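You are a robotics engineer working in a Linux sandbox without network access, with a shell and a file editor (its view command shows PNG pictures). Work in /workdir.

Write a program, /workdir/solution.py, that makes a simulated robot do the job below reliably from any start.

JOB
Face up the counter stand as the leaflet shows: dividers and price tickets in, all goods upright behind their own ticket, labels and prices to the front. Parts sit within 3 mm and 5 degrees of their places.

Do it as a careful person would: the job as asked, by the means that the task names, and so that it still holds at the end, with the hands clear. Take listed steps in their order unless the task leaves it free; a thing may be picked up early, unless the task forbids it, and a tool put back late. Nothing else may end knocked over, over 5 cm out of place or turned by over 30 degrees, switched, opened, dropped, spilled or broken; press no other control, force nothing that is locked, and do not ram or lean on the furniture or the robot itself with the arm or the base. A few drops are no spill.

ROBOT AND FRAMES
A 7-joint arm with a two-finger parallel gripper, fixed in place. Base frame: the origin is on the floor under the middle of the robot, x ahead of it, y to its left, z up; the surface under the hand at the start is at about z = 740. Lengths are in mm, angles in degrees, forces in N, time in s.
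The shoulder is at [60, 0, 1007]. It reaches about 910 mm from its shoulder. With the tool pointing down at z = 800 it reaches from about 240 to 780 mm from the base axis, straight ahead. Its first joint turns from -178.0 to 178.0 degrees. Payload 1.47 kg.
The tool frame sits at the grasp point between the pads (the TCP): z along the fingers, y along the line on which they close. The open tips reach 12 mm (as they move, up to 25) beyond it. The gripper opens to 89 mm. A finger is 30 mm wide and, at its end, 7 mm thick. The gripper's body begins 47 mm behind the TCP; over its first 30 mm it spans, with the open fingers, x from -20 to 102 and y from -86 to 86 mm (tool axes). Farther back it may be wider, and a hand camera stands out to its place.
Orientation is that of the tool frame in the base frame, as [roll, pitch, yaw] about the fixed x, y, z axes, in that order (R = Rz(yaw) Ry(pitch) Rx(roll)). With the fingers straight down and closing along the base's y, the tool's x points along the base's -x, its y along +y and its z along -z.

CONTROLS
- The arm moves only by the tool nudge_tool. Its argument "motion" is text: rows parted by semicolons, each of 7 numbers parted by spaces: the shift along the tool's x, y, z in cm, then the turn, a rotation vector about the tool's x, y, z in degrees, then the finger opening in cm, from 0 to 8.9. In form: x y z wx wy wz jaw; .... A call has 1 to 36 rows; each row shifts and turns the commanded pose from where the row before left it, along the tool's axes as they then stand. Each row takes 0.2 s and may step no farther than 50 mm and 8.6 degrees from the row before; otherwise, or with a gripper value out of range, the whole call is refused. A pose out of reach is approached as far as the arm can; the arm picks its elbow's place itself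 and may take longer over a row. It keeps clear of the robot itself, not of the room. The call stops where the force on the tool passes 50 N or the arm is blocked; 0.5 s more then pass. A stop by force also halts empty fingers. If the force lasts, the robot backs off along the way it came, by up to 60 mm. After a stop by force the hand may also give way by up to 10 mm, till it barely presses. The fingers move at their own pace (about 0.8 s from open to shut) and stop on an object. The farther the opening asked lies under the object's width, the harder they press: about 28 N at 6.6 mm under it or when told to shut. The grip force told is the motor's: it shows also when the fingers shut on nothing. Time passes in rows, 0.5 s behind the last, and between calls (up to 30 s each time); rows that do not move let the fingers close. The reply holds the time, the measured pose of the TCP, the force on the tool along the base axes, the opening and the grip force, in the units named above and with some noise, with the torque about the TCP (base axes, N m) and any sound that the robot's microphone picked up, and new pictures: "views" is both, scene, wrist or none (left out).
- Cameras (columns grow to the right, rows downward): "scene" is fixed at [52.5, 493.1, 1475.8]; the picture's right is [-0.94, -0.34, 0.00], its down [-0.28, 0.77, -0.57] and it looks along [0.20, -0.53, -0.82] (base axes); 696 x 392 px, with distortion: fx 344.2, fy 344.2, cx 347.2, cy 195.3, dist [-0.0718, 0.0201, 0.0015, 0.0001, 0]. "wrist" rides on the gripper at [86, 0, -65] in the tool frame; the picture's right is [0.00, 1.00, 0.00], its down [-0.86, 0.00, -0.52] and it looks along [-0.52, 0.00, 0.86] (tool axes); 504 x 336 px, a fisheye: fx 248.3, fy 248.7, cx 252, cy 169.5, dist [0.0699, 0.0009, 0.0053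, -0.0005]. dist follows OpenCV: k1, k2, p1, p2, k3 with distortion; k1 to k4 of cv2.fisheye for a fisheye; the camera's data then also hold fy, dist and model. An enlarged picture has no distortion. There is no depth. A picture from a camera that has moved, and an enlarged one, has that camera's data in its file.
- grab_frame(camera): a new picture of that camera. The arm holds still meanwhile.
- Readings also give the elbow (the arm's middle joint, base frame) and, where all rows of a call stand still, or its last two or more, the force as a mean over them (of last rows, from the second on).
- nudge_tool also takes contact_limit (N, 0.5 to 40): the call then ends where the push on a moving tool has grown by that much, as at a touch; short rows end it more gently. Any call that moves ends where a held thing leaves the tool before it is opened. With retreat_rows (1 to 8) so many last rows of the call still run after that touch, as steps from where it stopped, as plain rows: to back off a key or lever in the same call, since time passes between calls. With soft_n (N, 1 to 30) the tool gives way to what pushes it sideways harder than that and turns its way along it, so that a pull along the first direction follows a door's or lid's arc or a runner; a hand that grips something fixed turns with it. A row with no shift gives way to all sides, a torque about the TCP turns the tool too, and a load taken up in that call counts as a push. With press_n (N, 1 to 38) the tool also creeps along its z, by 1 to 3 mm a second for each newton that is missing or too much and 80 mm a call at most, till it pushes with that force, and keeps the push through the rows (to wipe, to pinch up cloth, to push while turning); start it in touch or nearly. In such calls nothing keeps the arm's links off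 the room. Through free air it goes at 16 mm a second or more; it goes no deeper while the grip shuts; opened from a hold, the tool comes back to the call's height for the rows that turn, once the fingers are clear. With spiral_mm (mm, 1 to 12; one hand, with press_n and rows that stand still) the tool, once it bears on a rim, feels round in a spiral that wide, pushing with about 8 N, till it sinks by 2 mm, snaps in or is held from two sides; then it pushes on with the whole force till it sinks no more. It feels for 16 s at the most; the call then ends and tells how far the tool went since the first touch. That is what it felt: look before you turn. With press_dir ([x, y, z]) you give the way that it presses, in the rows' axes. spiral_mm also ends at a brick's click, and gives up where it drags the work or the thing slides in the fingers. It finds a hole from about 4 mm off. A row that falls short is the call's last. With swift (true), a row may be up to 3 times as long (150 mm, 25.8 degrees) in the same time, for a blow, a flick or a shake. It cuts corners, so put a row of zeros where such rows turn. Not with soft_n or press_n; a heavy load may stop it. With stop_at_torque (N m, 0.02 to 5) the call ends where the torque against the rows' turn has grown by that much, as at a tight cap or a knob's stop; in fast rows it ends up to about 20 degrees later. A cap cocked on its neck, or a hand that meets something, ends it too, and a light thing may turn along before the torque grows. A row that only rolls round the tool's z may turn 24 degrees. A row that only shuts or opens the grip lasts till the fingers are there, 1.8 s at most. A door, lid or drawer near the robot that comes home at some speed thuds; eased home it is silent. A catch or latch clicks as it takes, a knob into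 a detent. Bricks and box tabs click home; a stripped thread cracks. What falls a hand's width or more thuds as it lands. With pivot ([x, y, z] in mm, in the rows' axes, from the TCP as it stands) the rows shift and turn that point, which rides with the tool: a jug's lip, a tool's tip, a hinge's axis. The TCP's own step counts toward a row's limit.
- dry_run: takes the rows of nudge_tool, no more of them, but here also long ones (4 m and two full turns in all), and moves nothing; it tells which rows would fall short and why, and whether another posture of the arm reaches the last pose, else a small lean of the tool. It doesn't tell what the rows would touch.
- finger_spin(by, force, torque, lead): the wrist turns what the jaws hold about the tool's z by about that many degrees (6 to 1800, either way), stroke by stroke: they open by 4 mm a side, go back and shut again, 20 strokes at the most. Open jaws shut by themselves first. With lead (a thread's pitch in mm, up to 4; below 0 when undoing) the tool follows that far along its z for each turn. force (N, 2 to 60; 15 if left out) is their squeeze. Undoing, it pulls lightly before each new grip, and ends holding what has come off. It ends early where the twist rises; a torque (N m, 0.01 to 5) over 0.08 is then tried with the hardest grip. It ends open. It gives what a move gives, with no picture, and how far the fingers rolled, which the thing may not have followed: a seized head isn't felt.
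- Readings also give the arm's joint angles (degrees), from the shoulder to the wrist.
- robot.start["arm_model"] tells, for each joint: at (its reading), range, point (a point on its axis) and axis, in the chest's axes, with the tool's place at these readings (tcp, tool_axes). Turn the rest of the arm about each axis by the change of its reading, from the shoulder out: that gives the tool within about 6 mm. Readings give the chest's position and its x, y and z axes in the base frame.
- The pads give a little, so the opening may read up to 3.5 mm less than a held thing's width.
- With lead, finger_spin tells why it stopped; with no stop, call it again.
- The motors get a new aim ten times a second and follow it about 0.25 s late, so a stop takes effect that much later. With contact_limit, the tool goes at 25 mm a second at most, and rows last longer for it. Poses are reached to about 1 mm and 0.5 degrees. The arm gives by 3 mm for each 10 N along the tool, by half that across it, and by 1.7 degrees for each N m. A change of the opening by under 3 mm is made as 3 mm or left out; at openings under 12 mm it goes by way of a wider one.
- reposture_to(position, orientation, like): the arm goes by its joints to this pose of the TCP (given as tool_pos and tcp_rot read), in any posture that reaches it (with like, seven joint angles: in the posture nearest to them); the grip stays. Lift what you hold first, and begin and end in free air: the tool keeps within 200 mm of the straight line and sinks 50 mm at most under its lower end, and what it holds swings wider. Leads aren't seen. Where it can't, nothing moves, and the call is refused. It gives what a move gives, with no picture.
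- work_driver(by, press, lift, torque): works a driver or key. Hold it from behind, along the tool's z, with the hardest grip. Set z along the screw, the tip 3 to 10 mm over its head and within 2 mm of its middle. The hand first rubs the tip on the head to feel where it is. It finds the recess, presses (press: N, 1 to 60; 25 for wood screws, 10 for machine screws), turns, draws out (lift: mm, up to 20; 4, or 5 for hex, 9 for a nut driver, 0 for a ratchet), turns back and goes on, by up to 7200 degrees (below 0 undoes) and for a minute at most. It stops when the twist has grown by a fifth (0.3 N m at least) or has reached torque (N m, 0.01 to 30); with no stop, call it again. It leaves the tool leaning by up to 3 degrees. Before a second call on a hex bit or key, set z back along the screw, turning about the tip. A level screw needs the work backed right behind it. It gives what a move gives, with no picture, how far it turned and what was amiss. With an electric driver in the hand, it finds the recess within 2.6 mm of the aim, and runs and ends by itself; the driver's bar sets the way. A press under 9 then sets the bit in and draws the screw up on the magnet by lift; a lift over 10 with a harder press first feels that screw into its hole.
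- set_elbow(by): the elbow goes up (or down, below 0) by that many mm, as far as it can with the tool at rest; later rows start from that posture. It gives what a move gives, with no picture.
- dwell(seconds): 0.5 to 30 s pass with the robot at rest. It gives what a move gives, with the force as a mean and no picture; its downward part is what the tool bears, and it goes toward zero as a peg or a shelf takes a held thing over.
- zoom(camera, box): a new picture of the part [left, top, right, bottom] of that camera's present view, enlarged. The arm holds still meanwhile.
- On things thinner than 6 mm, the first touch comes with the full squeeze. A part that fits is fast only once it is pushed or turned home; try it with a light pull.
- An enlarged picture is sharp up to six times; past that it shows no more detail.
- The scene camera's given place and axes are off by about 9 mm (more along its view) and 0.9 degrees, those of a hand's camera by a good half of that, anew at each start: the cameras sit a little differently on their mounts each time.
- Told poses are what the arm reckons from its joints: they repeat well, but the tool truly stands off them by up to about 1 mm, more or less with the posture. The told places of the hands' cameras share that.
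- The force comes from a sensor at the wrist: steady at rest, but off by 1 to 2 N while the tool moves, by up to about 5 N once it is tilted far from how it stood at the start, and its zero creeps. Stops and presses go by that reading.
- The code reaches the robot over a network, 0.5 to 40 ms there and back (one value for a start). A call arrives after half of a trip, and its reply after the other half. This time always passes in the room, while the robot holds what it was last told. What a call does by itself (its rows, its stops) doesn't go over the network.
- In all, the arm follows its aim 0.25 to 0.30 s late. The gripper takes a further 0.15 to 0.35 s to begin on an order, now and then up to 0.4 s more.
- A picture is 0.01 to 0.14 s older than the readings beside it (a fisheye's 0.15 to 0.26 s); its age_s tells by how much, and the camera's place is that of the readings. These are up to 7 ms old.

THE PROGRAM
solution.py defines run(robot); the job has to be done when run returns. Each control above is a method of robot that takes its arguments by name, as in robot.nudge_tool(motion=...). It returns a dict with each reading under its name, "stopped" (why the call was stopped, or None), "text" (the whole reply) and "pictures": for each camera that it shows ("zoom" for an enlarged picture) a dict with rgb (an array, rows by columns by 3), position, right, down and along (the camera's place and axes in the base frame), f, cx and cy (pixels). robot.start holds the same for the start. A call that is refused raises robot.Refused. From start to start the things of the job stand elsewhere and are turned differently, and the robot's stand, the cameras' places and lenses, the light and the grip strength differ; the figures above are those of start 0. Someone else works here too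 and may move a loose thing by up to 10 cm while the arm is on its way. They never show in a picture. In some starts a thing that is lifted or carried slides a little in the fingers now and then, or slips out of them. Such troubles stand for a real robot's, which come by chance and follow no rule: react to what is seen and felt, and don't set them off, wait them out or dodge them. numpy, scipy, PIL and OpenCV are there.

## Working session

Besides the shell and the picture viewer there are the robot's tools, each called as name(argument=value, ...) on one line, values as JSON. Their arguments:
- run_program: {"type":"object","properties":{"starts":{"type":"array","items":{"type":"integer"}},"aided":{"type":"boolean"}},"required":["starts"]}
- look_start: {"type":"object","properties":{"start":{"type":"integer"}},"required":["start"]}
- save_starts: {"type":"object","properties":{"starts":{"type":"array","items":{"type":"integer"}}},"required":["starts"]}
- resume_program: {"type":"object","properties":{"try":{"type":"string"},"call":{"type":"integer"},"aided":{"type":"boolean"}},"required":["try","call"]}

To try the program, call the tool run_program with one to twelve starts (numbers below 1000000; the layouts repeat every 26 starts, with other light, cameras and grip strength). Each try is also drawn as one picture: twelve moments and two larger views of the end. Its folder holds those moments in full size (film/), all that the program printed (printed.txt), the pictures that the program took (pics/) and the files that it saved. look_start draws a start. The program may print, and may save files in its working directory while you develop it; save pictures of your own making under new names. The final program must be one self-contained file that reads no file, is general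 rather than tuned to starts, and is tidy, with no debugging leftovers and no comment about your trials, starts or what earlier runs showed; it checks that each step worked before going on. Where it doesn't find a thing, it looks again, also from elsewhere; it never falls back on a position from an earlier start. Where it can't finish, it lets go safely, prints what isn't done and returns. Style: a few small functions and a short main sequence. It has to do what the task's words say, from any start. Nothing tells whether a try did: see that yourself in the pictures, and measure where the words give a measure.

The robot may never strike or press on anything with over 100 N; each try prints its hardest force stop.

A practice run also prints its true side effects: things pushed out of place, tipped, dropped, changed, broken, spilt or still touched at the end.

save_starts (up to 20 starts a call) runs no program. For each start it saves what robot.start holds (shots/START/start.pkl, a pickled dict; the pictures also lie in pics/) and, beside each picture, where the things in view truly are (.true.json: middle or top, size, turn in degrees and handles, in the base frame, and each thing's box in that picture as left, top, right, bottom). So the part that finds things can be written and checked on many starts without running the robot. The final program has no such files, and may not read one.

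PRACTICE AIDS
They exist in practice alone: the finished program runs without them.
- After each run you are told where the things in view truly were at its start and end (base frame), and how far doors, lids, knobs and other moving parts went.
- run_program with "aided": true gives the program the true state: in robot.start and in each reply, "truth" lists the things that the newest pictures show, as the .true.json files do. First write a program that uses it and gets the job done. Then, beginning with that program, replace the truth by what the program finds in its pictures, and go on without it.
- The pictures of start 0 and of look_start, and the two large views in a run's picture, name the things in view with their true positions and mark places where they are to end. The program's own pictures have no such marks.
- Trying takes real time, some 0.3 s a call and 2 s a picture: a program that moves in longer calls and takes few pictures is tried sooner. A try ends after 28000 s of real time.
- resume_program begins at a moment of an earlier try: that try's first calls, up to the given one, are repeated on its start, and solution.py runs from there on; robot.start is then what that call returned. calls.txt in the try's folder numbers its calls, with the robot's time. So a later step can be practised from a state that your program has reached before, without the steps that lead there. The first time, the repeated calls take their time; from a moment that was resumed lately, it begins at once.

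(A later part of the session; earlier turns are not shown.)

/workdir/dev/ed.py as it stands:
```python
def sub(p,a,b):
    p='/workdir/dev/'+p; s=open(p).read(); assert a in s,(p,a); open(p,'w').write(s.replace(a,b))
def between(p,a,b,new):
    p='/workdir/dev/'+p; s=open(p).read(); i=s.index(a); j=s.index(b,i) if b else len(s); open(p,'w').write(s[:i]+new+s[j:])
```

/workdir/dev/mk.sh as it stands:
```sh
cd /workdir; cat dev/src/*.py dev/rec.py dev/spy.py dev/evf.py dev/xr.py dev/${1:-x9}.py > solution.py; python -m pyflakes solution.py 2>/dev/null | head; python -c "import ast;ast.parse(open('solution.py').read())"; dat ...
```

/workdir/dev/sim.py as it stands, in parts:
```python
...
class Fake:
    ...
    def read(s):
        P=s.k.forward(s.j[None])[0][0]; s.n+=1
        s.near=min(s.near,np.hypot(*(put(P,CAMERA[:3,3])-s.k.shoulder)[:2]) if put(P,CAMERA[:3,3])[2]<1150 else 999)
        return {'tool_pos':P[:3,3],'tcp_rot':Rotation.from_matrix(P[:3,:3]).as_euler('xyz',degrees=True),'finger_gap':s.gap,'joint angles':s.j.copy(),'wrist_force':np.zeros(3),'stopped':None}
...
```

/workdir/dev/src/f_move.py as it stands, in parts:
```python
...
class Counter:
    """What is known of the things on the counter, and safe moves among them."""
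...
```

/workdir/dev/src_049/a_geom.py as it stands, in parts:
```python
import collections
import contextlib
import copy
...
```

```bash
cd /workdir && for s in 14 16 18 19; do echo == $s; grep -n -B9 -A8 "leave the .*ticket met" runs/050_start$s/log.txt | cut -d'#' -f2- | cut -c1-170; done
```

```text
== 14
234  p51     lower 0.0 off [-0.1 -0.6  0. ] [ 0.1  0.4 -0.3] F [-0.3 -0.8  0.1] 
236  p52     held 0.76 gap 2.7 slid [ 0.2  0.1  0.   0.  -0.2  0. ] err [-0.3  0.5 -0.1] yaw 0.1 tilt 0.2/0
239  p53     held 0.83 gap 2.7 slid [ 0.2  0.4  0.6 -0.4 -0.2  0.4] err [ 0.8  0.2 -0.7] yaw -0.3 tilt 0.4/0
244  p54     held 0.54 gap 2.7 slid [ 0.2  0.6  0.2 -0.6 -0.1  0.4] err [ 0.7  0.3 -0.8] yaw -0.7 tilt 0.3/0
244  p54     stand 0.86 err [ 0.4 -0.9  0.2] yaw -0.5 tilt 0.0/0
246  p54     lower 0.0 off [-0.2  0.8  0.8] [ 0.2 -0.1 -0.2] F [-0.1 -0.8 -0.1] 
247  p55     held 0.88 gap 2.7 slid [ 0.1  0.8 -0.4 -0.5 -0.1  0.6] err [ 1.2  1.1 -0.2] yaw -0.5 tilt 0.4/1
247  p55     stand 0.64 err [ 0.4 -1.   0.2] yaw -0.6 tilt 0.0/0
248  p55     lower 9.6 off [ 0.5 -0.9 -9.6] [-0.1 -0.   0.4] F [-0.4 -1.   0.4] stopped in row 5: the force on the tool changed by as much a
248  p55   !! leave the vinegar ticket met something on its way in 
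252  p56     held 0.82 gap 2.7 slid [-0.1  0.6  0.4 -0.4  0.4  0.7] err [ 0.4  0.5 -0.1] yaw -0.7 tilt 0.5/0
252  p56     stand 0.88 err [ 0.4 -0.7  0.2] yaw -0.4 tilt 0.0/0
254  p56     lower 0.0 off [-0.4  0.3  0.3] [-0.  -0.  -0.3] F [-0.3 -0.6  0.1] 
255  p57     held 0.74 gap 2.7 slid [-0.1  0.8  0.3 -0.3  0.5  0.8] err [ 1.2  0.2 -0.2] yaw -1.3 tilt 0.1/1
255  p57     stand 0.71 err [ 0.6 -1.1  0.2] yaw -0.5 tilt 0.0/0
257  p57     lower 0.0 off [-0.5  0.4 -0.4] [-0.   0.2  0.3] F [-0.4 -0.9  1. ] 
267  p58     stand 0.86 err [ 0.7 -0.1  0.2] yaw -0.4 tilt 0.0/0
268  p59     measure vinegar ticket True 1.00  err [-0.   0.4 -0.7] yaw -0.5 tilt 0.5/0
== 16
263  p57     lower 0.0 off [-0.1  0.2 -0.1] [ 0.  -0.  -0.3] F [ 0.1 -0.2 -0.1] 
265  p58     held 0.75 gap 2.9 slid [ 0.1 -0.9  0.1 -0.4  0.1  0.2] err [ 0.2 -0.6 -0.3] yaw -0.3 tilt 0.4/0
268  p59     held 0.69 gap 2.9 slid [ 0.  -1.2  0.6 -0.7  0.1  0.5] err [ 0.9 -0.4 -0.5] yaw -0.6 tilt 0.7/0
273  p60     held 0.81 gap 2.9 slid [ 0.  -1.1  0.7 -0.7  0.   0.5] err [ 1.1 -0.1 -1. ] yaw -0.2 tilt 0.1/1
273  p60     stand 0.77 err [-0.9  0.2 -0. ] yaw -0.2 tilt 0.0/0
275  p60     lower 0.0 off [-0.4 -0.3 -0.3] [ 0.1  0.  -0. ] F [ 0.4  0.1 -0.3] 
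276  p61     held 0.81 gap 2.9 slid [-0.  -1.   0.1 -0.7 -0.1  0.4] err [ 0.6 -0.9 -0.3] yaw -0.1 tilt 0.1/1
276  p61     stand 0.69 err [-0.9  0.3 -0. ] yaw -0.2 tilt 0.0/0
277  p61     lower 9.0 off [ 0.4  0.1 -9. ] [-0.3 -0.  -0.1] F [ 0.2 -0.3 -0.2] stopped in row 5: the force on the tool changed by as much a
277  p61   !! leave the sugar ticket met something on its way in 
281  p62     held 0.79 gap 2.9 slid [-0.  -1.3  0.4 -0.7 -0.1  0.5] err [ 0.7 -1.  -0.4] yaw -0.2 tilt 0.1/1
281  p62     stand 0.72 err [-0.9  0.1 -0. ] yaw -0.2 tilt 0.0/0
283  p62     lower 0.0 off [0.5 0.  0.2] [ 0.1  0.2 -0. ] F [ 0.3 -0.1 -0.2] 
284  p63     held 0.80 gap 2.9 slid [-0.2 -0.9  0.3 -0.8 -0.   0.5] err [-0.  -0.4 -0.3] yaw -0.2 tilt 0.3/1
284  p63     stand 0.65 err [-1.   0.1 -0. ] yaw -0.0 tilt 0.0/0
286  p63     lower 0.0 off [ 0.1  0.1 -0.8] [-0.1 -0.   0.1] F [ 0.1  0.  -0.2] 
293  p64     stand 0.86 err [-1.3  0.7 -0. ] yaw -0.2 tilt 0.0/0
294  p65     measure sugar ticket True 0.88  err [-0.3 -0.4 -0.5] yaw -0.1 tilt 0.6/0
--
314  p68     lower 0.0 off [-0.1  0.3  0.9] [-0.2  0.1 -0.3] F [ 0.3 -0.3  0.1] 
316  p69     held 0.65 gap 2.9 slid [ 0.1 -0.8 -0.8 -0.2 -0.1  0.1] err [ 0.  -0.8 -0.1] yaw -0.3 tilt 0.4/0
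319  p70     held 0.83 gap 2.9 slid [ 0.2 -0.8 -0.5 -0.3 -0.1  0.4] err [ 0.4 -0.9  0.4] yaw -0.6 tilt 0.5/0
324  p71     held 0.64 gap 2.9 slid [ 0.2 -0.8 -0.7 -0.2 -0.1  0.4] err [ 0.7 -1.6  0.1] yaw -0.1 tilt 0.3/0
324  p71     stand 0.87 err [-0.3  0.4 -0. ] yaw -0.3 tilt 0.0/0
326  p71     lower 0.0 off [ 0.1 -0.6  0.4] [ 0.1  0.2 -0.2] F [ 0.3 -0.3 -0.2] 
327  p72     held 0.73 gap 2.9 slid [ 0.3 -0.8 -0.8 -0.3 -0.2  0.4] err [ 0.3 -1.2 -0.5] yaw -0.1 tilt 0.1/0
327  p72     stand 0.66 err [-1.3  0.  -0. ] yaw -0.0 tilt 0.0/0
328  p72     lower 9.5 off [ 0.2  0.5 -9.5] [ 0.1 -0.2  0.2] F [-0.3 -0.3  0.5] stopped in row 6: the force on the tool changed by as much a
328  p72   !! leave the salt ticket met something on its way in 
332  p73     held 0.81 gap 2.9 slid [ 0.2 -1.2 -0.3 -0.1 -0.4  0.4] err [ 0.9 -0.6 -0.8] yaw -0.1 tilt 0.4/0
332  p73     stand 0.86 err [-1. -0. -0.] yaw -0.3 tilt 0.0/0
334  p73     lower 0.0 off [ 0.  -0.1  0.2] [ 0.3  0.1 -0.1] F [ 0.4  0.  -0.1] 
335  p74     held 0.80 gap 2.9 slid [ 0.2 -0.8 -0.1 -0.3 -0.4  0.5] err [ 0.5 -0.9 -0.7] yaw -0.3 tilt 0.3/1
335  p74     stand 0.62 err [-1.7 -0.2 -0. ] yaw -0.1 tilt 0.0/0
337  p74     lower 0.0 off [ 0.3 -0.2 -0.2] [ 0.3 -0.  -0.2] F [ 0.3 -0.3 -0.1] 
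344  p75     stand 0.84 err [-1.2  0.2 -0. ] yaw -0.3 tilt 0.0/0
345  p76     measure salt ticket True 0.73  err [-0.5 -0.7 -0.5] yaw -1.2 tilt 0.9/0
== 18
323  p66     lower 0.0 off [-0.1  0.5  0.4] [-0.  -0.  -0.3] F [ 0.2 -0.1  0.1] 
325  p67     held 0.84 gap 2.9 slid [-0.  -0.3 -0.4  0.2 -0.1 -0.1] err [-0.1 -0.4 -0.1] yaw 0.6 tilt 0.2/0
328  p68     held 0.84 gap 2.9 slid [-0.2 -0.3 -1.   0.2  0.  -0.3] err [-0.3  0.3  0.7] yaw 0.8 tilt 0.2/0
333  p69     held 0.93 gap 2.9 slid [-0.1 -0.2 -0.7  0.3 -0.2 -0.5] err [-0.3  0.   0.2] yaw 1.0 tilt 0.2/0
333  p69     stand 0.91 err [-0.7 -0.1  0.6] yaw -0.3 tilt 0.1/0
335  p69     lower 0.0 off [ 0.4 -0.  -0.6] [0.4 0.1 0.3] F [ 0.1 -0.1  0.1] 
336  p70     held 0.71 gap 2.9 slid [-0.  -0.3 -0.7  0.3  0.  -0.5] err [0.5 0.  0.1] yaw 0.5 tilt 0.4/0
336  p70     stand 0.81 err [-0.8  0.4  0.6] yaw -0.4 tilt 0.1/0
337  p70     lower 8.5 off [-0.4 -0.7 -8.5] [-0.1  0.  -0.5] F [ 0.  -0.1 -0.1] stopped in row 5: the force on the tool changed by as much a
337  p70   !! leave the salt ticket met something on its way in 
341  p71     held 0.73 gap 2.9 slid [-0.1  0.1 -0.6  0.3 -0.1 -0.6] err [-0.1  0.5 -0.2] yaw 0.6 tilt 0.2/0
341  p71     stand 0.91 err [-0.8 -0.3  0.6] yaw -0.3 tilt 0.1/0
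343  p71     lower 0.0 off [0.2 0.3 0.6] [-0.1 -0.2  0.1] F [ 0.2  0.  -0.1] 
344  p72     held 0.82 gap 2.9 slid [-0.2  0.1 -1.2  0.3  0.1 -0.7] err [ 0.5 -0.   0.4] yaw 0.7 tilt 0.2/0
344  p72     stand 0.82 err [-0.6  0.5  0.6] yaw -0.5 tilt 0.1/0
346  p72     lower 0.0 off [-0.2 -0.2 -0.4] [-0.   0.2 -0.2] F [ 0.1 -0.5  2.1] 
356  p73     stand 0.88 err [-0.7 -0.8  0.6] yaw -0.5 tilt 0.1/0
357  p74     measure salt ticket True 1.00  err [ 0.7 -0.3  0.8] yaw 0.4 tilt 0.3/0
== 19
303  p64     lower 0.0 off [ 0.3 -0.4  0.4] [ 0.3 -0.4 -0.3] F [-0.3  0.5 -0.2] 
305  p65     held 0.91 gap 2.9 slid [ 0.4  0.  -0.4  0.1  0.3 -0. ] err [ 0.3  0.9 -0.3] yaw -0.5 tilt 0.4/0
308  p66     held 0.91 gap 2.9 slid [ 0.2  0.1 -0.9  0.1  1.  -0.1] err [-0.2  0.4 -0.4] yaw -0.5 tilt 0.7/0
313  p67     held 0.87 gap 2.9 slid [ 0.2  0.2 -0.6  0.1  1.1 -0.1] err [ 0.1  0.9 -0.2] yaw -0.4 tilt 0.2/0
313  p67     stand 0.84 err [-0.3 -0.  -0. ] yaw 0.5 tilt 0.0/0
315  p67     lower 0.0 off [-0.3  0.2 -0.3] [-0.2  0.2 -0.1] F [-0.3  0.4 -0.2] 
316  p68     held 0.81 gap 2.9 slid [ 0.3  0.2 -0.7 -0.   1.1 -0.1] err [-0.4  1.1  0.2] yaw -0.4 tilt 0.4/0
316  p68     stand 0.77 err [-0.  -0.2 -0. ] yaw 0.6 tilt 0.0/0
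317  p68     lower 9.1 off [ 0.1 -0.4 -9.2] [-0.  -0.5 -0. ] F [-0.1  0.5 -0.1] stopped in row 5: the force on the tool changed by as much a
317  p68   !! leave the salt ticket met something on its way in 
321  p69     held 0.91 gap 2.9 slid [ 0.2  0.3 -0.6  0.   1.2 -0.2] err [-0.3  0.1 -0.4] yaw -0.3 tilt 0.3/0
321  p69     stand 0.83 err [-0.2  0.1 -0. ] yaw 0.5 tilt 0.0/0
323  p69     lower 0.0 off [-0.3 -0.4  0.2] [0.1 0.3 0.3] F [-0.3  0.4 -0.2] 
324  p70     held 0.87 gap 2.9 slid [-0.   0.4 -0.8 -0.2  1.4  0. ] err [ 0.3  0.8 -0.2] yaw -0.0 tilt 0.5/0
324  p70     stand 0.54 err [-0.1  0.4 -0. ] yaw 0.2 tilt 0.0/0
325  p70     lower 9.2 off [-0.1 -0.1 -9.2] [ 0.  -0.2  0.2] F [ 0.1  0.4 -0.2] stopped in row 5: the force on the tool changed by as much a
325  p70   !! leave the salt ticket met something on its way in 
329  p71     held 0.91 gap 2.9 slid [ 0.  -0.1 -0.8  0.   1.2 -0.1] err [-0.3  0.5 -0.5] yaw 0.1 tilt 0.2/1
329  p71     stand 0.81 err [-0.4  0.  -0. ] yaw 0.5 tilt 0.0/0
331  p71     lower 0.0 off [ 0.6  0.1 -0.5] [ 0.1 -0.2 -0.1] F [-0.2  0.6 -0.1] 
332  p72     held 0.88 gap 2.9 slid [-0.1  0.2 -0.7  0.3  1.2 -0.1] err [-0.4  0.8  0.1] yaw -0.4 tilt 0.4/1
332  p72     stand 0.67 err [-0.1 -0.1 -0. ] yaw 0.6 tilt 0.0/0
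334  p72     lower 0.0 off [-0.1 -0.5 -0.9] [-0.1  0.1 -0.1] F [-0.7  0.4  2.5] 
343  p73     stand 0.87 err [-0.6 -0.1 -0. ] yaw 0.6 tilt 0.0/0
344  p74     measure salt ticket True 1.00  err [-1.5 -0.2 -0.8] yaw -0.5 tilt 0.4/0
```

```bash
cd /workdir && ls runs/050_start0 runs/050_start0/film | head -40; ls runs/050_start0/pics | head -5; du -sh runs; df -h /workdir | tail -1
```

```text
runs/050_start0:
calls.txt
film
film.png
log.pkl
log.txt
pics
printed.txt
solution.py

runs/050_start0/film:
00_0s.png
01_39s.png
02_99s.png
03_142s.png
04_204s.png
05_287s.png
06_399s.png
07_552s.png
08_764s.png
09_894s.png
10_1049s.png
11_1222s.png
000_scene.json
000_scene.png
000_wrist.json
000_wrist.png
005_wrist.json
7.6G	runs
/dev/vda        252G   11G   71G  13% /
```

```bash
cd /workdir/dev && python - <<'E'
from ed import *
sub('src/a_geom.py','import collections\n','''"""Faces up a counter stand as its leaflet shows: dividers, price tickets, the back row, then the front row.

All things are found and measured with the hand's camera, by laying models of them on the edges in its pictures.
Poses are 4 x 4 matrices in the base frame, in millimetres; angles are in degrees. The main sequence is `run`.
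"""
import collections
''')
import ast,glob,re,collections
src=''.join(open(f).read() for f in sorted(glob.glob('src/*.py')))
t=ast.parse(src); names=collections.Counter(re.findall(r'\w+',src))
defs=[n.name for n in ast.walk(t) if isinstance(n,(ast.FunctionDef,ast.ClassDef))]+[n.id for n in ast.walk(t) if isinstance(n,ast.Name) and isinstance(n.ctx,ast.Store)]+[n.attr for n in ast.walk(t) if isinstance(n,ast.Attribute) and isinstance(n.ctx,ast.Store)]+[a.name for n in ast.walk(t) if isinstance(n,(ast.Import,ast.ImportFrom)) for a in n.names]
print({d for d in defs if names[d]<2})
for f in ast.walk(t):
    if isinstance(f,ast.FunctionDef):
        st={n.id for n in ast.walk(f) if isinstance(n,ast.Name) and isinstance(n.ctx,ast.Store)}|{a.arg for a in f.args.args}; ld={n.id for n in ast.walk(f) if isinstance(n,ast.Name) and isinstance(n.ctx,ast.Load)}
        if st-ld-{'_','self'}: print(f.name,st-ld)
E
sh mk.sh xu
```

```text
{'force', 'numpy'}
edges {'printed'}
pattern {'self', 'rest'}
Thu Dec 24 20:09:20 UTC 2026
```

run_program(starts=[260,261,262,263,264,265,266,267,268,269,270,271], aided=true)

```text
start 260: the program ran to its end; ended at 1173 s after 733 calls; force stops 0; side effects: none; picture: runs/051_start260/film.png
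truly, at the start (base frame, mm): counter stand middle [510.0, 126.0, 802.0], turned -88.0 degrees; lane divider middle [291.0, 218.0, 787.0], turned 4.0 degrees; lane divider middle [327.0, 221.0, 787.0], turned 4.0 degrees; lane divider middle [363.0, 224.0, 787.0], turned 4.0 degrees; soy sauce price ticket middle [372.0, 32.0, 764.0], turned -86.0 degrees; small soy sauce bottle middle [370.0, 450.0, 767.0], turned 0.0 degrees; small soy sauce bottle middle [470.0, -175.0, 819.0], turned 80.0 degrees; vinegar price ticket middle [306.0, 101.0, 764.0], turned -86.0 degrees; small vinegar bottle middle [470.0, 455.0, 819.0], turned -165.0 degrees; small vinegar bottle middle [370.0, -170.0, 767.0], turned -180.0 degrees; sugar price ticket middle [312.0, 27.0, 764.0], turned -86.0 degrees; small sugar jar middle [470.0, 371.0, 795.0], turned -30.0 degrees; small sugar jar middle [470.0, -91.0, 795.0], turned 130.0 degrees; salt price ticket middle [366.0, 106.0, 764.0], turned -86.0 degrees; small salt jar middle [470.0, 539.0, 795.0], turned 40.0 degrees; small salt jar middle [496.0, -262.0, 795.0], turned -86.0 degrees
truly, at the end (base frame, mm): counter stand middle [510.0, 126.0, 802.0], turned -88.0 degrees; lane divider middle [519.0, 59.0, 794.0], turned -88.0 degrees; lane divider middle [516.0, 126.0, 794.0], turned -89.0 degrees; lane divider middle [515.0, 194.0, 794.0], turned -88.0 degrees; soy sauce price ticket middle [433.0, 226.0, 765.0], turned -89.0 degrees; small soy sauce bottle middle [478.0, 227.0, 827.0], turned -89.0 degrees; small soy sauce bottle middle [549.0, 229.0, 872.0], turned -89.0 degrees; vinegar price ticket middle [435.0, 158.0, 765.0], turned -88.0 degrees; small vinegar bottle middle [550.0, 161.0, 872.0], turned -90.0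 degrees; small vinegar bottle middle [480.0, 160.0, 827.0], turned -89.0 degrees; sugar price ticket middle [437.0, 90.0, 765.0], turned -88.0 degrees; small sugar jar middle [481.0, 90.0, 803.0], turned -91.0 degrees; small sugar jar middle [552.0, 94.0, 848.0], turned -89.0 degrees; salt price ticket middle [440.0, 22.0, 765.0], turned -88.0 degrees; small salt jar middle [486.0, 23.0, 803.0], turned -88.0 degrees; small salt jar middle [553.0, 25.0, 848.0], turned -88.0 degrees
The stand is faced up.
EVAL worst 2.0 mm 2.7 deg;

start 261: the program ran to its end; ended at 1195 s after 745 calls; force stops 0; side effects: none; picture: runs/051_start261/film.png
truly, at the start (base frame, mm): counter stand middle [340.0, 484.0, 802.0], turned -53.0 degrees; lane divider middle [123.0, 368.0, 787.0], turned 47.0 degrees; lane divider middle [148.0, 394.0, 787.0], turned 47.0 degrees; lane divider middle [173.0, 420.0, 787.0], turned 47.0 degrees; soy sauce price ticket middle [308.0, 284.0, 764.0], turned -43.0 degrees; small soy sauce bottle middle [14.0, 580.0, 767.0], turned 45.0 degrees; small soy sauce bottle middle [527.0, 209.0, 819.0], turned 125.0 degrees; vinegar price ticket middle [213.0, 291.0, 764.0], turned -43.0 degrees; small vinegar bottle middle [81.0, 654.0, 819.0], turned -120.0 degrees; small vinegar bottle middle [453.0, 141.0, 767.0], turned -135.0 degrees; sugar price ticket middle [267.0, 240.0, 764.0], turned -43.0 degrees; small sugar jar middle [126.0, 590.0, 795.0], turned 91.0 degrees; small sugar jar middle [467.0, 268.0, 795.0], turned 175.0 degrees; salt price ticket middle [254.0, 335.0, 764.0], turned -43.0 degrees; small salt jar middle [22.0, 713.0, 795.0], turned 85.0 degrees; small salt jar middle [586.0, 149.0, 795.0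], turned -100.0 degrees
truly, at the end (base frame, mm): counter stand middle [340.0, 484.0, 802.0], turned -53.0 degrees; lane divider middle [386.0, 432.0, 794.0], turned -53.0 degrees; lane divider middle [345.0, 488.0, 794.0], turned -54.0 degrees; lane divider middle [304.0, 542.0, 794.0], turned -54.0 degrees; soy sauce price ticket middle [221.0, 522.0, 765.0], turned -54.0 degrees; small soy sauce bottle middle [257.0, 549.0, 827.0], turned -52.0 degrees; small soy sauce bottle middle [313.0, 590.0, 872.0], turned -55.0 degrees; vinegar price ticket middle [261.0, 468.0, 765.0], turned -54.0 degrees; small vinegar bottle middle [354.0, 536.0, 872.0], turned -54.0 degrees; small vinegar bottle middle [298.0, 496.0, 827.0], turned -56.0 degrees; sugar price ticket middle [302.0, 412.0, 765.0], turned -54.0 degrees; small sugar jar middle [337.0, 440.0, 803.0], turned -54.0 degrees; small sugar jar middle [394.0, 481.0, 848.0], turned -53.0 degrees; salt price ticket middle [341.0, 358.0, 765.0], turned -53.0 degrees; small salt jar middle [378.0, 385.0, 803.0], turned -55.0 degrees; small salt jar middle [434.0, 427.0, 848.0], turned -53.0 degrees
vinegar ticket: the vinegar ticket met something on its way in
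The stand is faced up.
EVAL worst 2.5 mm 2.5 deg; front vinegar bottle 2.5/2

start 262: the program ran to its end; ended at 2175 s after 1455 calls; force stops 0; side effects: none; picture: runs/051_start262/film.png
truly, at the start (base frame, mm): counter stand middle [512.0, 554.0, 802.0], turned 31.0 degrees; lane divider middle [268.0, 431.0, 787.0], turned 45.0 degrees; lane divider middle [293.0, 456.0, 787.0], turned 45.0 degrees; lane divider middle [319.0, 482.0, 787.0], turned 45.0 degrees; soy sauce price ticket middle [450.0, 342.0, 764.0], turned -45.0 degrees; small soy sauce bottle middle [156.0, 651.0, 767.0], turned 45.0 degrees; small soy sauce bottle middle [674.0, 274.0, 819.0], turned 123.0 degrees; vinegar price ticket middle [356.0, 351.0, 764.0], turned -45.0 degrees; small vinegar bottle middle [223.0, 725.0, 819.0], turned -120.0 degrees; small vinegar bottle middle [597.0, 210.0, 767.0], turned -137.0 degrees; sugar price ticket middle [408.0, 299.0, 764.0], turned -45.0 degrees; small sugar jar middle [282.0, 665.0, 795.0], turned 15.0 degrees; small sugar jar middle [617.0, 335.0, 795.0], turned 173.0 degrees; salt price ticket middle [398.0, 394.0, 764.0], turned -45.0 degrees; small salt jar middle [163.0, 784.0, 795.0], turned 85.0 degrees; small salt jar middle [731.0, 212.0, 795.0], turned -102.0 degrees
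truly, at the end (base frame, mm): counter stand middle [488.0, 567.0, 802.0], turned 3.0 degrees; lane divider middle [420.0, 569.0, 794.0], turned 2.0 degrees; lane divider middle [488.0, 573.0, 794.0], turned 3.0 degrees; lane divider middle [557.0, 576.0, 794.0], turned 3.0 degrees; soy sauce price ticket middle [389.0, 489.0, 765.0], turned 2.0 degrees; small soy sauce bottle middle [388.0, 533.0, 827.0], turned 4.0 degrees; small soy sauce bottle middle [384.0, 604.0, 872.0], turned 1.0 degrees; vinegar price ticket middle [353.0, 349.0, 764.0], turned -45.0 degrees; small vinegar bottle middle [453.0, 608.0, 872.0], turned 4.0 degrees; small vinegar bottle middle [456.0, 537.0, 827.0], turned 4.0 degrees; sugar price ticket middle [525.0, 496.0, 765.0], turned 2.0 degrees; small sugar jar middle [520.0, 610.0, 848.0], turned 2.0 degrees; small sugar jar middle [524.0, 540.0, 803.0], turned 3.0 degrees; salt price ticket middle [594.0, 499.0, 765.0], turned 2.0 degrees; small salt jar middle [591.0, 543.0, 803.0], turned 2.0 degrees; small salt jar middle [588.0, 613.0, 848.0], turned 1.0 degrees
its place
vinegar ticket: no grip takes the vinegar ticket to its place
vinegar ticket: no grip takes the vinegar ticket to its place
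vinegar ticket: no grip takes the vinegar ticket to its place
vinegar ticket: no grip takes the vinegar ticket to its place
vinegar ticket: no grip takes the vinegar ticket to its place
vinegar ticket: no grip takes the vinegar ticket to its place
vinegar ticket: no grip takes the vinegar ticket to its place
vinegar ticket: no grip takes the vinegar ticket to its place
vinegar ticket: no grip takes the vinegar ticket to its place
vinegar ticket: no grip takes the vinegar ticket to its place
vinegar ticket: no grip takes the vinegar ticket to its place
vinegar ticket: no grip takes the vinegar ticket to its place
vinegar ticket: no grip takes the vinegar ticket to its place
vinegar ticket: no grip takes the vinegar ticket to its place
vinegar ticket: no grip takes the vinegar ticket to its place
vinegar ticket: no grip takes the vinegar ticket to its place
vinegar ticket: no grip takes the vinegar ticket to its place
vinegar ticket: no grip takes the vinegar ticket to its place
vinegar ticket: no grip takes the vinegar ticket to its place
vinegar ticket: no grip takes the vinegar ticket to its place
vinegar ticket: no grip takes the vinegar ticket to its place
vinegar ticket: no grip takes the vinegar ticket to its place
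vinegar ticket: no grip takes the vinegar ticket to its place
vinegar ticket: no grip takes the vinegar ticket to its place
vinegar ticket: no grip takes the vinegar ticket to its place
vinegar ticket: no grip takes the vinegar ticket to its place
vinegar ticket: no grip takes the vinegar ticket to its place
vinegar ticket: no grip takes the vinegar ticket to its place
vinegar ticket: no grip takes the vinegar ticket to its place
vinegar ticket: no grip takes the vinegar ticket to its place
vinegar ticket: no grip takes the vinegar ticket to its place
vinegar ticket: no grip takes the vinegar ticket to its place
vinegar ticket: no grip takes the vinegar ticket to its place
vinegar ticket: no grip takes the vinegar ticket to its place
vinegar ticket: no grip takes the vinegar ticket to its place
vinegar ticket: no grip takes the vinegar ticket to its place
vinegar ticket: no grip takes the vinegar ticket to its place
vinegar ticket: no grip takes the vinegar ticket to its place
vinegar ticket: the vinegar ticket is not where it was
Not done: vinegar ticket
EVAL worst 176.8 mm 47.7 deg; vinegar ticket 176.8/48

start 263: the program ran to its end; ended at 3174 s after 2282 calls; force stops 0; side effects: none; picture: runs/051_start263/film.png
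truly, at the start (base frame, mm): counter stand middle [317.0, 503.0, 802.0], turned -40.0 degrees; lane divider middle [94.0, 413.0, 787.0], turned 42.0 degrees; lane divider middle [121.0, 437.0, 787.0], turned 42.0 degrees; lane divider middle [148.0, 461.0, 787.0], turned 42.0 degrees; soy sauce price ticket middle [272.0, 314.0, 764.0], turned -48.0 degrees; small soy sauce bottle middle [-21.0, 615.0, 767.0], turned 45.0 degrees; small soy sauce bottle middle [491.0, 244.0, 819.0], turned 125.0 degrees; vinegar price ticket middle [178.0, 329.0, 764.0], turned -48.0 degrees; small vinegar bottle middle [46.0, 689.0, 819.0], turned -120.0 degrees; small vinegar bottle middle [417.0, 177.0, 767.0], turned -135.0 degrees; sugar price ticket middle [227.0, 274.0, 764.0], turned -48.0 degrees; small sugar jar middle [105.0, 630.0, 795.0], turned 15.0 degrees; small sugar jar middle [432.0, 303.0, 795.0], turned 175.0 degrees; salt price ticket middle [222.0, 369.0, 764.0], turned -48.0 degrees; small salt jar middle [-13.0, 749.0, 795.0], turned 85.0 degrees; small salt jar middle [551.0, 185.0, 795.0], turned -100.0 degrees
truly, at the end (base frame, mm): counter stand middle [317.0, 503.0, 802.0], turned -40.0 degrees; lane divider middle [374.0, 464.0, 794.0], turned -39.0 degrees; lane divider middle [321.0, 507.0, 794.0], turned -40.0 degrees; lane divider middle [269.0, 551.0, 794.0], turned -40.0 degrees; soy sauce price ticket middle [283.0, 386.0, 741.0], turned 28.0 degrees; small soy sauce bottle middle [221.0, 546.0, 827.0], turned -41.0 degrees; small soy sauce bottle middle [267.0, 601.0, 872.0], turned -40.0 degrees; vinegar price ticket middle [243.0, 469.0, 765.0], turned -40.0 degrees; small vinegar bottle middle [318.0, 557.0, 872.0], turned -41.0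 degrees; small vinegar bottle middle [272.0, 504.0, 827.0], turned -41.0 degrees; sugar price ticket middle [296.0, 425.0, 765.0], turned -40.0 degrees; small sugar jar middle [325.0, 460.0, 803.0], turned -39.0 degrees; small sugar jar middle [370.0, 513.0, 848.0], turned -41.0 degrees; salt price ticket middle [348.0, 381.0, 765.0], turned -40.0 degrees; small salt jar middle [377.0, 416.0, 803.0], turned -41.0 degrees; small salt jar middle [422.0, 469.0, 848.0], turned -39.0 degrees
the soy sauce ticket slipped out
soy sauce ticket: no grip takes the soy sauce ticket to its place
back soy sauce bottle: the soy sauce bottle met something on its way in
back soy sauce bottle: the soy sauce bottle met something on its way in
back soy sauce bottle: the soy sauce bottle met something on its way in
back soy sauce bottle: the soy sauce bottle met something on its way in
soy sauce ticket: no grip takes the soy sauce ticket to its place
soy sauce ticket: no grip takes the soy sauce ticket to its place
soy sauce ticket: no grip takes the soy sauce ticket to its place
soy sauce ticket: no grip takes the soy sauce ticket to its place
soy sauce ticket: no grip takes the soy sauce ticket to its place
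soy sauce ticket: no grip takes the soy sauce ticket to its place
soy sauce ticket: no grip takes the soy sauce ticket to its place
soy sauce ticket: no grip takes the soy sauce ticket to its place
soy sauce ticket: no grip takes the soy sauce ticket to its place
soy sauce ticket: no grip takes the soy sauce ticket to its place
soy sauce ticket: no grip takes the soy sauce ticket to its place
soy sauce ticket: no grip takes the soy sauce ticket to its place
soy sauce ticket: no grip takes the soy sauce ticket to its place
soy sauce ticket: no grip takes the soy sauce ticket to its place
soy sauce ticket: no grip takes the soy sauce ticket to its place
soy sauce ticket: no grip takes the soy sauce ticket to its place
soy sauce ticket: the soy sauce ticket is not where it was
soy sauce ticket: the soy sauce ticket is not where it was
soy sauce ticket: no soy sauce ticket was found
soy sauce ticket: no grip takes the soy sauce ticket to its place
soy sauce ticket: no grip takes the soy sauce ticket to its place
soy sauce ticket: no grip takes the soy sauce ticket to its place
soy sauce ticket: no grip takes the soy sauce ticket to its place
soy sauce ticket: no grip takes the soy sauce ticket to its place
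soy sauce ticket: no grip takes the soy sauce ticket to its place
soy sauce ticket: no grip takes the soy sauce ticket to its place
soy sauce ticket: no grip takes the soy sauce ticket to its place
soy sauce ticket: no grip takes the soy sauce ticket to its place
soy sauce ticket: the soy sauce ticket is not where it was
soy sauce ticket: no soy sauce ticket was found
soy sauce ticket: the soy sauce ticket is not where it was
soy sauce ticket: no soy sauce ticket was found
Not done: soy sauce ticket
EVAL worst 157.8 mm 90.0 deg; soy sauce ticket 157.8/90

start 264: the program ran to its end; ended at 1186 s after 764 calls; force stops 0; side effects: none; picture: runs/051_start264/film.png
truly, at the start (base frame, mm): counter stand middle [531.0, 214.0, 802.0], turned -91.0 degrees; lane divider middle [288.0, 320.0, 787.0], turned 1.0 degrees; lane divider middle [324.0, 321.0, 787.0], turned 1.0 degrees; lane divider middle [360.0, 322.0, 787.0], turned 1.0 degrees; soy sauce price ticket middle [358.0, 130.0, 764.0], turned -89.0 degrees; small soy sauce bottle middle [370.0, 550.0, 767.0], turned 0.0 degrees; small soy sauce bottle middle [470.0, -75.0, 819.0], turned 80.0 degrees; vinegar price ticket middle [297.0, 202.0, 764.0], turned -89.0 degrees; small vinegar bottle middle [470.0, 555.0, 819.0], turned -165.0 degrees; small vinegar bottle middle [370.0, -70.0, 767.0], turned -180.0 degrees; sugar price ticket middle [299.0, 128.0, 764.0], turned -89.0 degrees; small sugar jar middle [470.0, 471.0, 795.0], turned -30.0 degrees; small sugar jar middle [470.0, 9.0, 795.0], turned 130.0 degrees; salt price ticket middle [357.0, 204.0, 764.0], turned -89.0 degrees; small salt jar middle [470.0, 639.0, 795.0], turned 40.0 degrees; small salt jar middle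 [469.0, -177.0, 795.0], turned -166.0 degrees
truly, at the end (base frame, mm): counter stand middle [531.0, 214.0, 802.0], turned -91.0 degrees; lane divider middle [535.0, 146.0, 794.0], turned -91.0 degrees; lane divider middle [536.0, 214.0, 794.0], turned -91.0 degrees; lane divider middle [537.0, 282.0, 794.0], turned -91.0 degrees; soy sauce price ticket middle [458.0, 316.0, 765.0], turned -91.0 degrees; small soy sauce bottle middle [505.0, 316.0, 827.0], turned -91.0 degrees; small soy sauce bottle middle [573.0, 316.0, 872.0], turned -92.0 degrees; vinegar price ticket middle [457.0, 249.0, 765.0], turned -91.0 degrees; small vinegar bottle middle [573.0, 248.0, 872.0], turned -91.0 degrees; small vinegar bottle middle [502.0, 247.0, 827.0], turned -91.0 degrees; sugar price ticket middle [457.0, 181.0, 765.0], turned -91.0 degrees; small sugar jar middle [501.0, 180.0, 803.0], turned -92.0 degrees; small sugar jar middle [573.0, 180.0, 848.0], turned -90.0 degrees; salt price ticket middle [455.0, 113.0, 765.0], turned -91.0 degrees; small salt jar middle [499.0, 113.0, 803.0], turned -92.0 degrees; small salt jar middle [570.0, 111.0, 848.0], turned -90.0 degrees
The stand is faced up.
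EVAL worst 1.7 mm 1.1 deg;

start 265: the program ran to its end; ended at 1199 s after 766 calls; force stops 0; side effects: none; picture: runs/051_start265/film.png
truly, at the start (base frame, mm): counter stand middle [312.0, 484.0, 802.0], turned -40.0 degrees; lane divider middle [97.0, 404.0, 787.0], turned 47.0 degrees; lane divider middle [122.0, 431.0, 787.0], turned 47.0 degrees; lane divider middle [146.0, 457.0, 787.0], turned 47.0 degrees; soy sauce price ticket middle [283.0, 323.0, 764.0], turned -43.0 degrees; small soy sauce bottle middle [-21.0, 615.0, 767.0], turned 45.0 degrees; small soy sauce bottle middle [491.0, 244.0, 819.0], turned 125.0 degrees; vinegar price ticket middle [188.0, 329.0, 764.0], turned -43.0 degrees; small vinegar bottle middle [46.0, 689.0, 819.0], turned -120.0 degrees; small vinegar bottle middle [417.0, 177.0, 767.0], turned -135.0 degrees; sugar price ticket middle [243.0, 279.0, 764.0], turned -43.0 degrees; small sugar jar middle [105.0, 630.0, 795.0], turned 15.0 degrees; small sugar jar middle [432.0, 303.0, 795.0], turned 175.0 degrees; salt price ticket middle [229.0, 373.0, 764.0], turned -43.0 degrees; small salt jar middle [-13.0, 749.0, 795.0], turned 85.0 degrees; small salt jar middle [551.0, 185.0, 795.0], turned -100.0 degrees
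truly, at the end (base frame, mm): counter stand middle [313.0, 484.0, 802.0], turned -40.0 degrees; lane divider middle [368.0, 445.0, 794.0], turned -40.0 degrees; lane divider middle [316.0, 488.0, 794.0], turned -40.0 degrees; lane divider middle [264.0, 533.0, 794.0], turned -40.0 degrees; soy sauce price ticket middle [188.0, 493.0, 765.0], turned -41.0 degrees; small soy sauce bottle middle [217.0, 527.0, 827.0], turned -41.0 degrees; small soy sauce bottle middle [261.0, 583.0, 872.0], turned -41.0 degrees; vinegar price ticket middle [239.0, 450.0, 765.0], turned -40.0 degrees; small vinegar bottle middle [312.0, 538.0, 872.0], turned -40.0 degrees; small vinegar bottle middle [268.0, 483.0, 827.0], turned -39.0 degrees; sugar price ticket middle [292.0, 405.0, 765.0], turned -40.0 degrees; small sugar jar middle [320.0, 440.0, 803.0], turned -41.0 degrees; small sugar jar middle [366.0, 494.0, 848.0], turned -40.0 degrees; salt price ticket middle [343.0, 362.0, 765.0], turned -41.0 degrees; small salt jar middle [372.0, 396.0, 803.0], turned -41.0 degrees; small salt jar middle [416.0, 450.0, 848.0], turned -39.0 degrees
The stand is faced up.
EVAL worst 2.0 mm 1.1 deg;

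start 266: the program ran to its end; ended at 1156 s after 734 calls; force stops 0; side effects: none; picture: runs/051_start266/film.png
truly, at the start (base frame, mm): counter stand middle [442.0, 511.0, 802.0], turned -26.0 degrees; lane divider middle [233.0, 395.0, 787.0], turned 45.0 degrees; lane divider middle [258.0, 421.0, 787.0], turned 45.0 degrees; lane divider middle [284.0, 446.0, 787.0], turned 45.0 degrees; soy sauce price ticket middle [415.0, 306.0, 764.0], turned -45.0 degrees; small soy sauce bottle middle [120.0, 615.0, 767.0], turned 45.0 degrees; small soy sauce bottle middle [633.0, 244.0, 819.0], turned 125.0 degrees; vinegar price ticket middle [320.0, 316.0, 764.0], turned -45.0 degrees; small vinegar bottle middle [187.0, 689.0, 819.0], turned -120.0 degrees; small vinegar bottle middle [559.0, 177.0, 767.0], turned -135.0 degrees; sugar price ticket middle [373.0, 264.0, 764.0], turned -45.0 degrees; small sugar jar middle [247.0, 630.0, 795.0], turned 15.0 degrees; small sugar jar middle [573.0, 303.0, 795.0], turned 175.0 degrees; salt price ticket middle [363.0, 358.0, 764.0], turned -45.0 degrees; small salt jar middle [128.0, 749.0, 795.0], turned 85.0 degrees; small salt jar middle [692.0, 185.0, 795.0], turned -100.0 degrees
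truly, at the end (base frame, mm): counter stand middle [442.0, 511.0, 802.0], turned -26.0 degrees; lane divider middle [383.0, 546.0, 794.0], turned -26.0 degrees; lane divider middle [444.0, 516.0, 794.0], turned -26.0 degrees; lane divider middle [506.0, 486.0, 794.0], turned -26.0 degrees; soy sauce price ticket middle [319.0, 489.0, 765.0], turned -26.0 degrees; small soy sauce bottle middle [338.0, 529.0, 827.0], turned -26.0 degrees; small soy sauce bottle middle [369.0, 593.0, 872.0], turned -25.0 degrees; vinegar price ticket middle [379.0, 461.0, 765.0], turned -26.0 degrees; small vinegar bottle middle [430.0, 563.0, 872.0], turned -26.0 degrees; small vinegar bottle middle [399.0, 501.0, 827.0], turned -26.0 degrees; sugar price ticket middle [440.0, 430.0, 765.0], turned -27.0 degrees; small sugar jar middle [460.0, 470.0, 803.0], turned -23.0 degrees; small sugar jar middle [489.0, 534.0, 848.0], turned -26.0 degrees; salt price ticket middle [502.0, 400.0, 765.0], turned -26.0 degrees; small salt jar middle [521.0, 440.0, 803.0], turned -26.0 degrees; small salt jar middle [551.0, 504.0, 848.0], turned -26.0 degrees
The stand is faced up.
EVAL worst 1.9 mm 3.0 deg;

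start 267: the program ran to its end; ended at 1157 s after 732 calls; force stops 0; side effects: none; picture: runs/051_start267/film.png
truly, at the start (base frame, mm): counter stand middle [384.0, 428.0, 802.0], turned -32.0 degrees; lane divider middle [162.0, 325.0, 787.0], turned 45.0 degrees; lane divider middle [187.0, 350.0, 787.0], turned 45.0 degrees; lane divider middle [213.0, 375.0, 787.0], turned 45.0 degrees; soy sauce price ticket middle [344.0, 235.0, 764.0], turned -45.0 degrees; small soy sauce bottle middle [50.0, 544.0, 767.0], turned 45.0 degrees; small soy sauce bottle middle [562.0, 173.0, 819.0], turned 125.0 degrees; vinegar price ticket middle [250.0, 245.0, 764.0], turned -45.0 degrees; small vinegar bottle middle [117.0, 619.0, 819.0], turned -120.0 degrees; small vinegar bottle middle [488.0, 106.0, 767.0], turned -135.0 degrees; sugar price ticket middle [302.0, 193.0, 764.0], turned -45.0 degrees; small sugar jar middle [176.0, 559.0, 795.0], turned 15.0 degrees; small sugar jar middle [503.0, 233.0, 795.0], turned 175.0 degrees; salt price ticket middle [292.0, 288.0, 764.0], turned -45.0 degrees; small salt jar middle [57.0, 678.0, 795.0], turned 85.0 degrees; small salt jar middle [636.0, 103.0, 795.0], turned 37.0 degrees
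truly, at the end (base frame, mm): counter stand middle [384.0, 428.0, 802.0], turned -32.0 degrees; lane divider middle [330.0, 470.0, 794.0], turned -32.0 degrees; lane divider middle [386.0, 433.0, 794.0], turned -31.0 degrees; lane divider middle [445.0, 398.0, 794.0], turned -32.0 degrees; soy sauce price ticket middle [258.0, 419.0, 765.0], turned -32.0 degrees; small soy sauce bottle middle [281.0, 458.0, 827.0], turned -33.0 degrees; small soy sauce bottle middle [319.0, 517.0, 872.0], turned -33.0 degrees; vinegar price ticket middle [317.0, 383.0, 765.0], turned -31.0 degrees; small vinegar bottle middle [377.0, 483.0, 872.0], turned -31.0 degrees; small vinegar bottle middle [340.0, 421.0, 827.0], turned -30.0 degrees; sugar price ticket middle [374.0, 348.0, 765.0], turned -31.0 degrees; small sugar jar middle [398.0, 386.0, 803.0], turned -32.0 degrees; small sugar jar middle [434.0, 445.0, 848.0], turned -31.0 degrees; salt price ticket middle [431.0, 313.0, 765.0], turned -32.0 degrees; small salt jar middle [456.0, 350.0, 803.0], turned -31.0 degrees; small salt jar middle [492.0, 410.0, 848.0], turned -32.0 degrees
The stand is faced up.
EVAL worst 2.3 mm 1.8 deg; back vinegar bottle 2.3/1

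start 268: the program ran to its end; ended at 1255 s after 805 calls; force stops 0; side effects: none; picture: runs/051_start268/film.png
truly, at the start (base frame, mm): counter stand middle [516.0, 193.0, 802.0], turned -85.0 degrees; lane divider middle [299.0, 267.0, 787.0], turned -2.0 degrees; lane divider middle [335.0, 265.0, 787.0], turned -2.0 degrees; lane divider middle [371.0, 264.0, 787.0], turned -2.0 degrees; soy sauce price ticket middle [359.0, 73.0, 764.0], turned -92.0 degrees; small soy sauce bottle middle [370.0, 500.0, 767.0], turned 0.0 degrees; small soy sauce bottle middle [473.0, -143.0, 819.0], turned 68.0 degrees; vinegar price ticket middle [301.0, 148.0, 764.0], turned -92.0 degrees; small vinegar bottle middle [470.0, 505.0, 819.0], turned -165.0 degrees; small vinegar bottle middle [370.0, -120.0, 767.0], turned -180.0 degrees; sugar price ticket middle [299.0, 74.0, 764.0], turned -92.0 degrees; small sugar jar middle [470.0, 421.0, 795.0], turned -30.0 degrees; small sugar jar middle [470.0, -41.0, 795.0], turned 130.0 degrees; salt price ticket middle [361.0, 147.0, 764.0], turned -92.0 degrees; small salt jar middle [470.0, 589.0, 795.0], turned 40.0 degrees; small salt jar middle [461.0, -282.0, 791.0], turned -147.0 degrees
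truly, at the end (base frame, mm): counter stand middle [516.0, 193.0, 802.0], turned -85.0 degrees; lane divider middle [528.0, 126.0, 794.0], turned -85.0 degrees; lane divider middle [523.0, 193.0, 794.0], turned -85.0 degrees; lane divider middle [515.0, 261.0, 794.0], turned -85.0 degrees; soy sauce price ticket middle [434.0, 288.0, 765.0], turned -85.0 degrees; small soy sauce bottle middle [477.0, 292.0, 827.0], turned -86.0 degrees; small soy sauce bottle middle [548.0, 296.0, 872.0], turned -83.0 degrees; vinegar price ticket middle [440.0, 220.0, 765.0], turned -84.0 degrees; small vinegar bottle middle [554.0, 229.0, 872.0], turned -82.0 degrees; small vinegar bottle middle [484.0, 225.0, 827.0], turned -84.0 degrees; sugar price ticket middle [446.0, 153.0, 765.0], turned -85.0 degrees; small sugar jar middle [492.0, 156.0, 803.0], turned -83.0 degrees; small sugar jar middle [561.0, 162.0, 848.0], turned -84.0 degrees; salt price ticket middle [453.0, 85.0, 765.0], turned -85.0 degrees; small salt jar middle [497.0, 88.0, 803.0], turned -86.0 degrees; small salt jar middle [567.0, 94.0, 848.0], turned -84.0 degrees
sugar ticket: the sugar ticket met something on its way in
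front sugar jar: a move was stopped: stopped in row 23: the held thing left the tool; the commanded pose is now the measured one
front sugar jar: the sugar jar is not where it was
The stand is faced up.
EVAL worst 2.4 mm 2.7 deg; back soy sauce bottle 2.4/2

start 269: the program ran to its end; ended at 1319 s after 853 calls; force stops 0; side effects: none; picture: runs/051_start269/film.png
truly, at the start (base frame, mm): counter stand middle [484.0, 528.0, 802.0], turned -37.0 degrees; lane divider middle [267.0, 437.0, 787.0], turned 48.0 degrees; lane divider middle [291.0, 464.0, 787.0], turned 48.0 degrees; lane divider middle [315.0, 491.0, 787.0], turned 48.0 degrees; soy sauce price ticket middle [454.0, 357.0, 764.0], turned -42.0 degrees; small soy sauce bottle middle [156.0, 651.0, 767.0], turned 45.0 degrees; small soy sauce bottle middle [668.0, 279.0, 819.0], turned 125.0 degrees; vinegar price ticket middle [358.0, 362.0, 764.0], turned -42.0 degrees; small vinegar bottle middle [223.0, 725.0, 819.0], turned -120.0 degrees; small vinegar bottle middle [594.0, 212.0, 767.0], turned -135.0 degrees; sugar price ticket middle [413.0, 313.0, 764.0], turned -42.0 degrees; small sugar jar middle [282.0, 665.0, 795.0], turned 15.0 degrees; small sugar jar middle [609.0, 339.0, 795.0], turned 175.0 degrees; salt price ticket middle [399.0, 407.0, 764.0], turned -42.0 degrees; small salt jar middle [163.0, 784.0, 795.0], turned 85.0 degrees; small salt jar middle [728.0, 220.0, 795.0], turned -100.0 degrees
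truly, at the end (base frame, mm): counter stand middle [484.0, 528.0, 802.0], turned -37.0 degrees; lane divider middle [487.0, 533.0, 794.0], turned -37.0 degrees; lane divider middle [433.0, 574.0, 794.0], turned -37.0 degrees; lane divider middle [541.0, 491.0, 794.0], turned -37.0 degrees; soy sauce price ticket middle [357.0, 530.0, 765.0], turned -38.0 degrees; small soy sauce bottle middle [384.0, 565.0, 827.0], turned -35.0 degrees; small soy sauce bottle middle [426.0, 623.0, 872.0], turned -36.0 degrees; vinegar price ticket middle [413.0, 490.0, 765.0], turned -37.0 degrees; small vinegar bottle middle [481.0, 581.0, 872.0], turned -36.0 degrees; small vinegar bottle middle [439.0, 525.0, 827.0], turned -36.0 degrees; sugar price ticket middle [466.0, 448.0, 765.0], turned -37.0 degrees; small sugar jar middle [493.0, 484.0, 803.0], turned -36.0 degrees; small sugar jar middle [535.0, 541.0, 848.0], turned -37.0 degrees; salt price ticket middle [521.0, 407.0, 765.0], turned -37.0 degrees; small salt jar middle [548.0, 443.0, 803.0], turned -36.0 degrees; small salt jar middle [589.0, 501.0, 848.0], turned -36.0 degrees
The stand is faced up.
EVAL worst 1.9 mm 1.9 deg;

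start 270: the program ran to its end; ended at 1269 s after 820 calls; force stops 0; side effects: none; picture: runs/051_start270/film.png
truly, at the start (base frame, mm): counter stand middle [397.0, 456.0, 802.0], turned -50.0 degrees; lane divider middle [197.0, 360.0, 787.0], turned 45.0 degrees; lane divider middle [223.0, 385.0, 787.0], turned 45.0 degrees; lane divider middle [248.0, 411.0, 787.0], turned 45.0 degrees; soy sauce price ticket middle [380.0, 271.0, 764.0], turned -45.0 degrees; small soy sauce bottle middle [85.0, 580.0, 767.0], turned 45.0 degrees; small soy sauce bottle middle [598.0, 209.0, 819.0], turned 125.0 degrees; vinegar price ticket middle [285.0, 281.0, 764.0], turned -45.0 degrees; small vinegar bottle middle [152.0, 654.0, 819.0], turned -120.0 degrees; small vinegar bottle middle [523.0, 141.0, 767.0], turned -135.0 degrees; sugar price ticket middle [337.0, 228.0, 764.0], turned -45.0 degrees; small sugar jar middle [211.0, 595.0, 795.0], turned 15.0 degrees; small sugar jar middle [538.0, 268.0, 795.0], turned 175.0 degrees; salt price ticket middle [327.0, 323.0, 764.0], turned -45.0 degrees; small salt jar middle [93.0, 713.0, 795.0], turned 85.0 degrees; small salt jar middle [657.0, 149.0, 795.0], turned -100.0 degrees
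truly, at the end (base frame, mm): counter stand middle [397.0, 456.0, 802.0], turned -50.0 degrees; lane divider middle [445.0, 407.0, 794.0], turned -50.0 degrees; lane divider middle [400.0, 460.0, 794.0], turned -50.0 degrees; lane divider middle [357.0, 512.0, 794.0], turned -50.0 degrees; soy sauce price ticket middle [276.0, 487.0, 765.0], turned -50.0 degrees; small soy sauce bottle middle [311.0, 518.0, 827.0], turned -52.0 degrees; small soy sauce bottle middle [364.0, 561.0, 872.0], turned -50.0 degrees; vinegar price ticket middle [319.0, 435.0, 765.0], turned -50.0 degrees; small vinegar bottle middle [407.0, 509.0, 872.0], turned -50.0 degrees; small vinegar bottle middle [352.0, 463.0, 827.0], turned -49.0 degrees; sugar price ticket middle [363.0, 383.0, 765.0], turned -50.0 degrees; small sugar jar middle [396.0, 413.0, 803.0], turned -51.0 degrees; small sugar jar middle [450.0, 456.0, 848.0], turned -51.0 degrees; salt price ticket middle [406.0, 330.0, 765.0], turned -50.0 degrees; small salt jar middle [440.0, 359.0, 803.0], turned -48.0 degrees; small salt jar middle [494.0, 404.0, 848.0], turned -50.0 degrees
divider 3: the divider slid too far in the fingers
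soy sauce ticket: the soy sauce ticket slipped out
The stand is faced up.
EVAL worst 2.5 mm 2.3 deg; front soy sauce bottle 2.5/2

start 271: the program ran to its end; ended at 1353 s after 839 calls; force stops 0; side effects: none; picture: runs/051_start271/film.png
truly, at the start (base frame, mm): counter stand middle [404.0, 472.0, 802.0], turned -60.0 degrees; lane divider middle [197.0, 360.0, 787.0], turned 45.0 degrees; lane divider middle [223.0, 385.0, 787.0], turned 45.0 degrees; lane divider middle [248.0, 411.0, 787.0], turned 45.0 degrees; soy sauce price ticket middle [380.0, 271.0, 764.0], turned -45.0 degrees; small soy sauce bottle middle [85.0, 580.0, 767.0], turned 45.0 degrees; small soy sauce bottle middle [597.0, 209.0, 819.0], turned 125.0 degrees; vinegar price ticket middle [285.0, 281.0, 764.0], turned -45.0 degrees; small vinegar bottle middle [152.0, 654.0, 819.0], turned -120.0 degrees; small vinegar bottle middle [523.0, 141.0, 767.0], turned -135.0 degrees; sugar price ticket middle [337.0, 228.0, 764.0], turned -45.0 degrees; small sugar jar middle [211.0, 595.0, 795.0], turned 15.0 degrees; small sugar jar middle [538.0, 268.0, 795.0], turned 175.0 degrees; salt price ticket middle [327.0, 323.0, 764.0], turned -45.0 degrees; small salt jar middle [93.0, 713.0, 795.0], turned 85.0 degrees; small salt jar middle [711.0, 99.0, 791.0], turned -115.0 degrees
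truly, at the end (base frame, mm): counter stand middle [404.0, 472.0, 802.0], turned -60.0 degrees; lane divider middle [443.0, 415.0, 794.0], turned -60.0 degrees; lane divider middle [409.0, 474.0, 794.0], turned -61.0 degrees; lane divider middle [375.0, 534.0, 794.0], turned -60.0 degrees; soy sauce price ticket middle [289.0, 523.0, 765.0], turned -61.0 degrees; small soy sauce bottle middle [329.0, 545.0, 827.0], turned -60.0 degrees; small soy sauce bottle middle [390.0, 581.0, 872.0], turned -60.0 degrees; vinegar price ticket middle [323.0, 465.0, 765.0], turned -60.0 degrees; small vinegar bottle middle [423.0, 521.0, 872.0], turned -60.0 degrees; small vinegar bottle middle [362.0, 486.0, 827.0], turned -60.0 degrees; sugar price ticket middle [357.0, 406.0, 765.0], turned -60.0 degrees; small sugar jar middle [396.0, 428.0, 803.0], turned -60.0 degrees; small sugar jar middle [457.0, 463.0, 848.0], turned -62.0 degrees; salt price ticket middle [391.0, 347.0, 765.0], turned -60.0 degrees; small salt jar middle [430.0, 369.0, 803.0], turned -61.0 degrees; small salt jar middle [491.0, 403.0, 848.0], turned -59.0 degrees
soy sauce ticket: the soy sauce ticket met something on its way in
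soy sauce ticket: the soy sauce ticket met something on its way in
soy sauce ticket: the soy sauce ticket met something on its way in
soy sauce ticket: the soy sauce ticket met something on its way in
salt ticket: the salt ticket met something on its way in
The stand is faced up.
EVAL worst 1.4 mm 1.8 deg;
```

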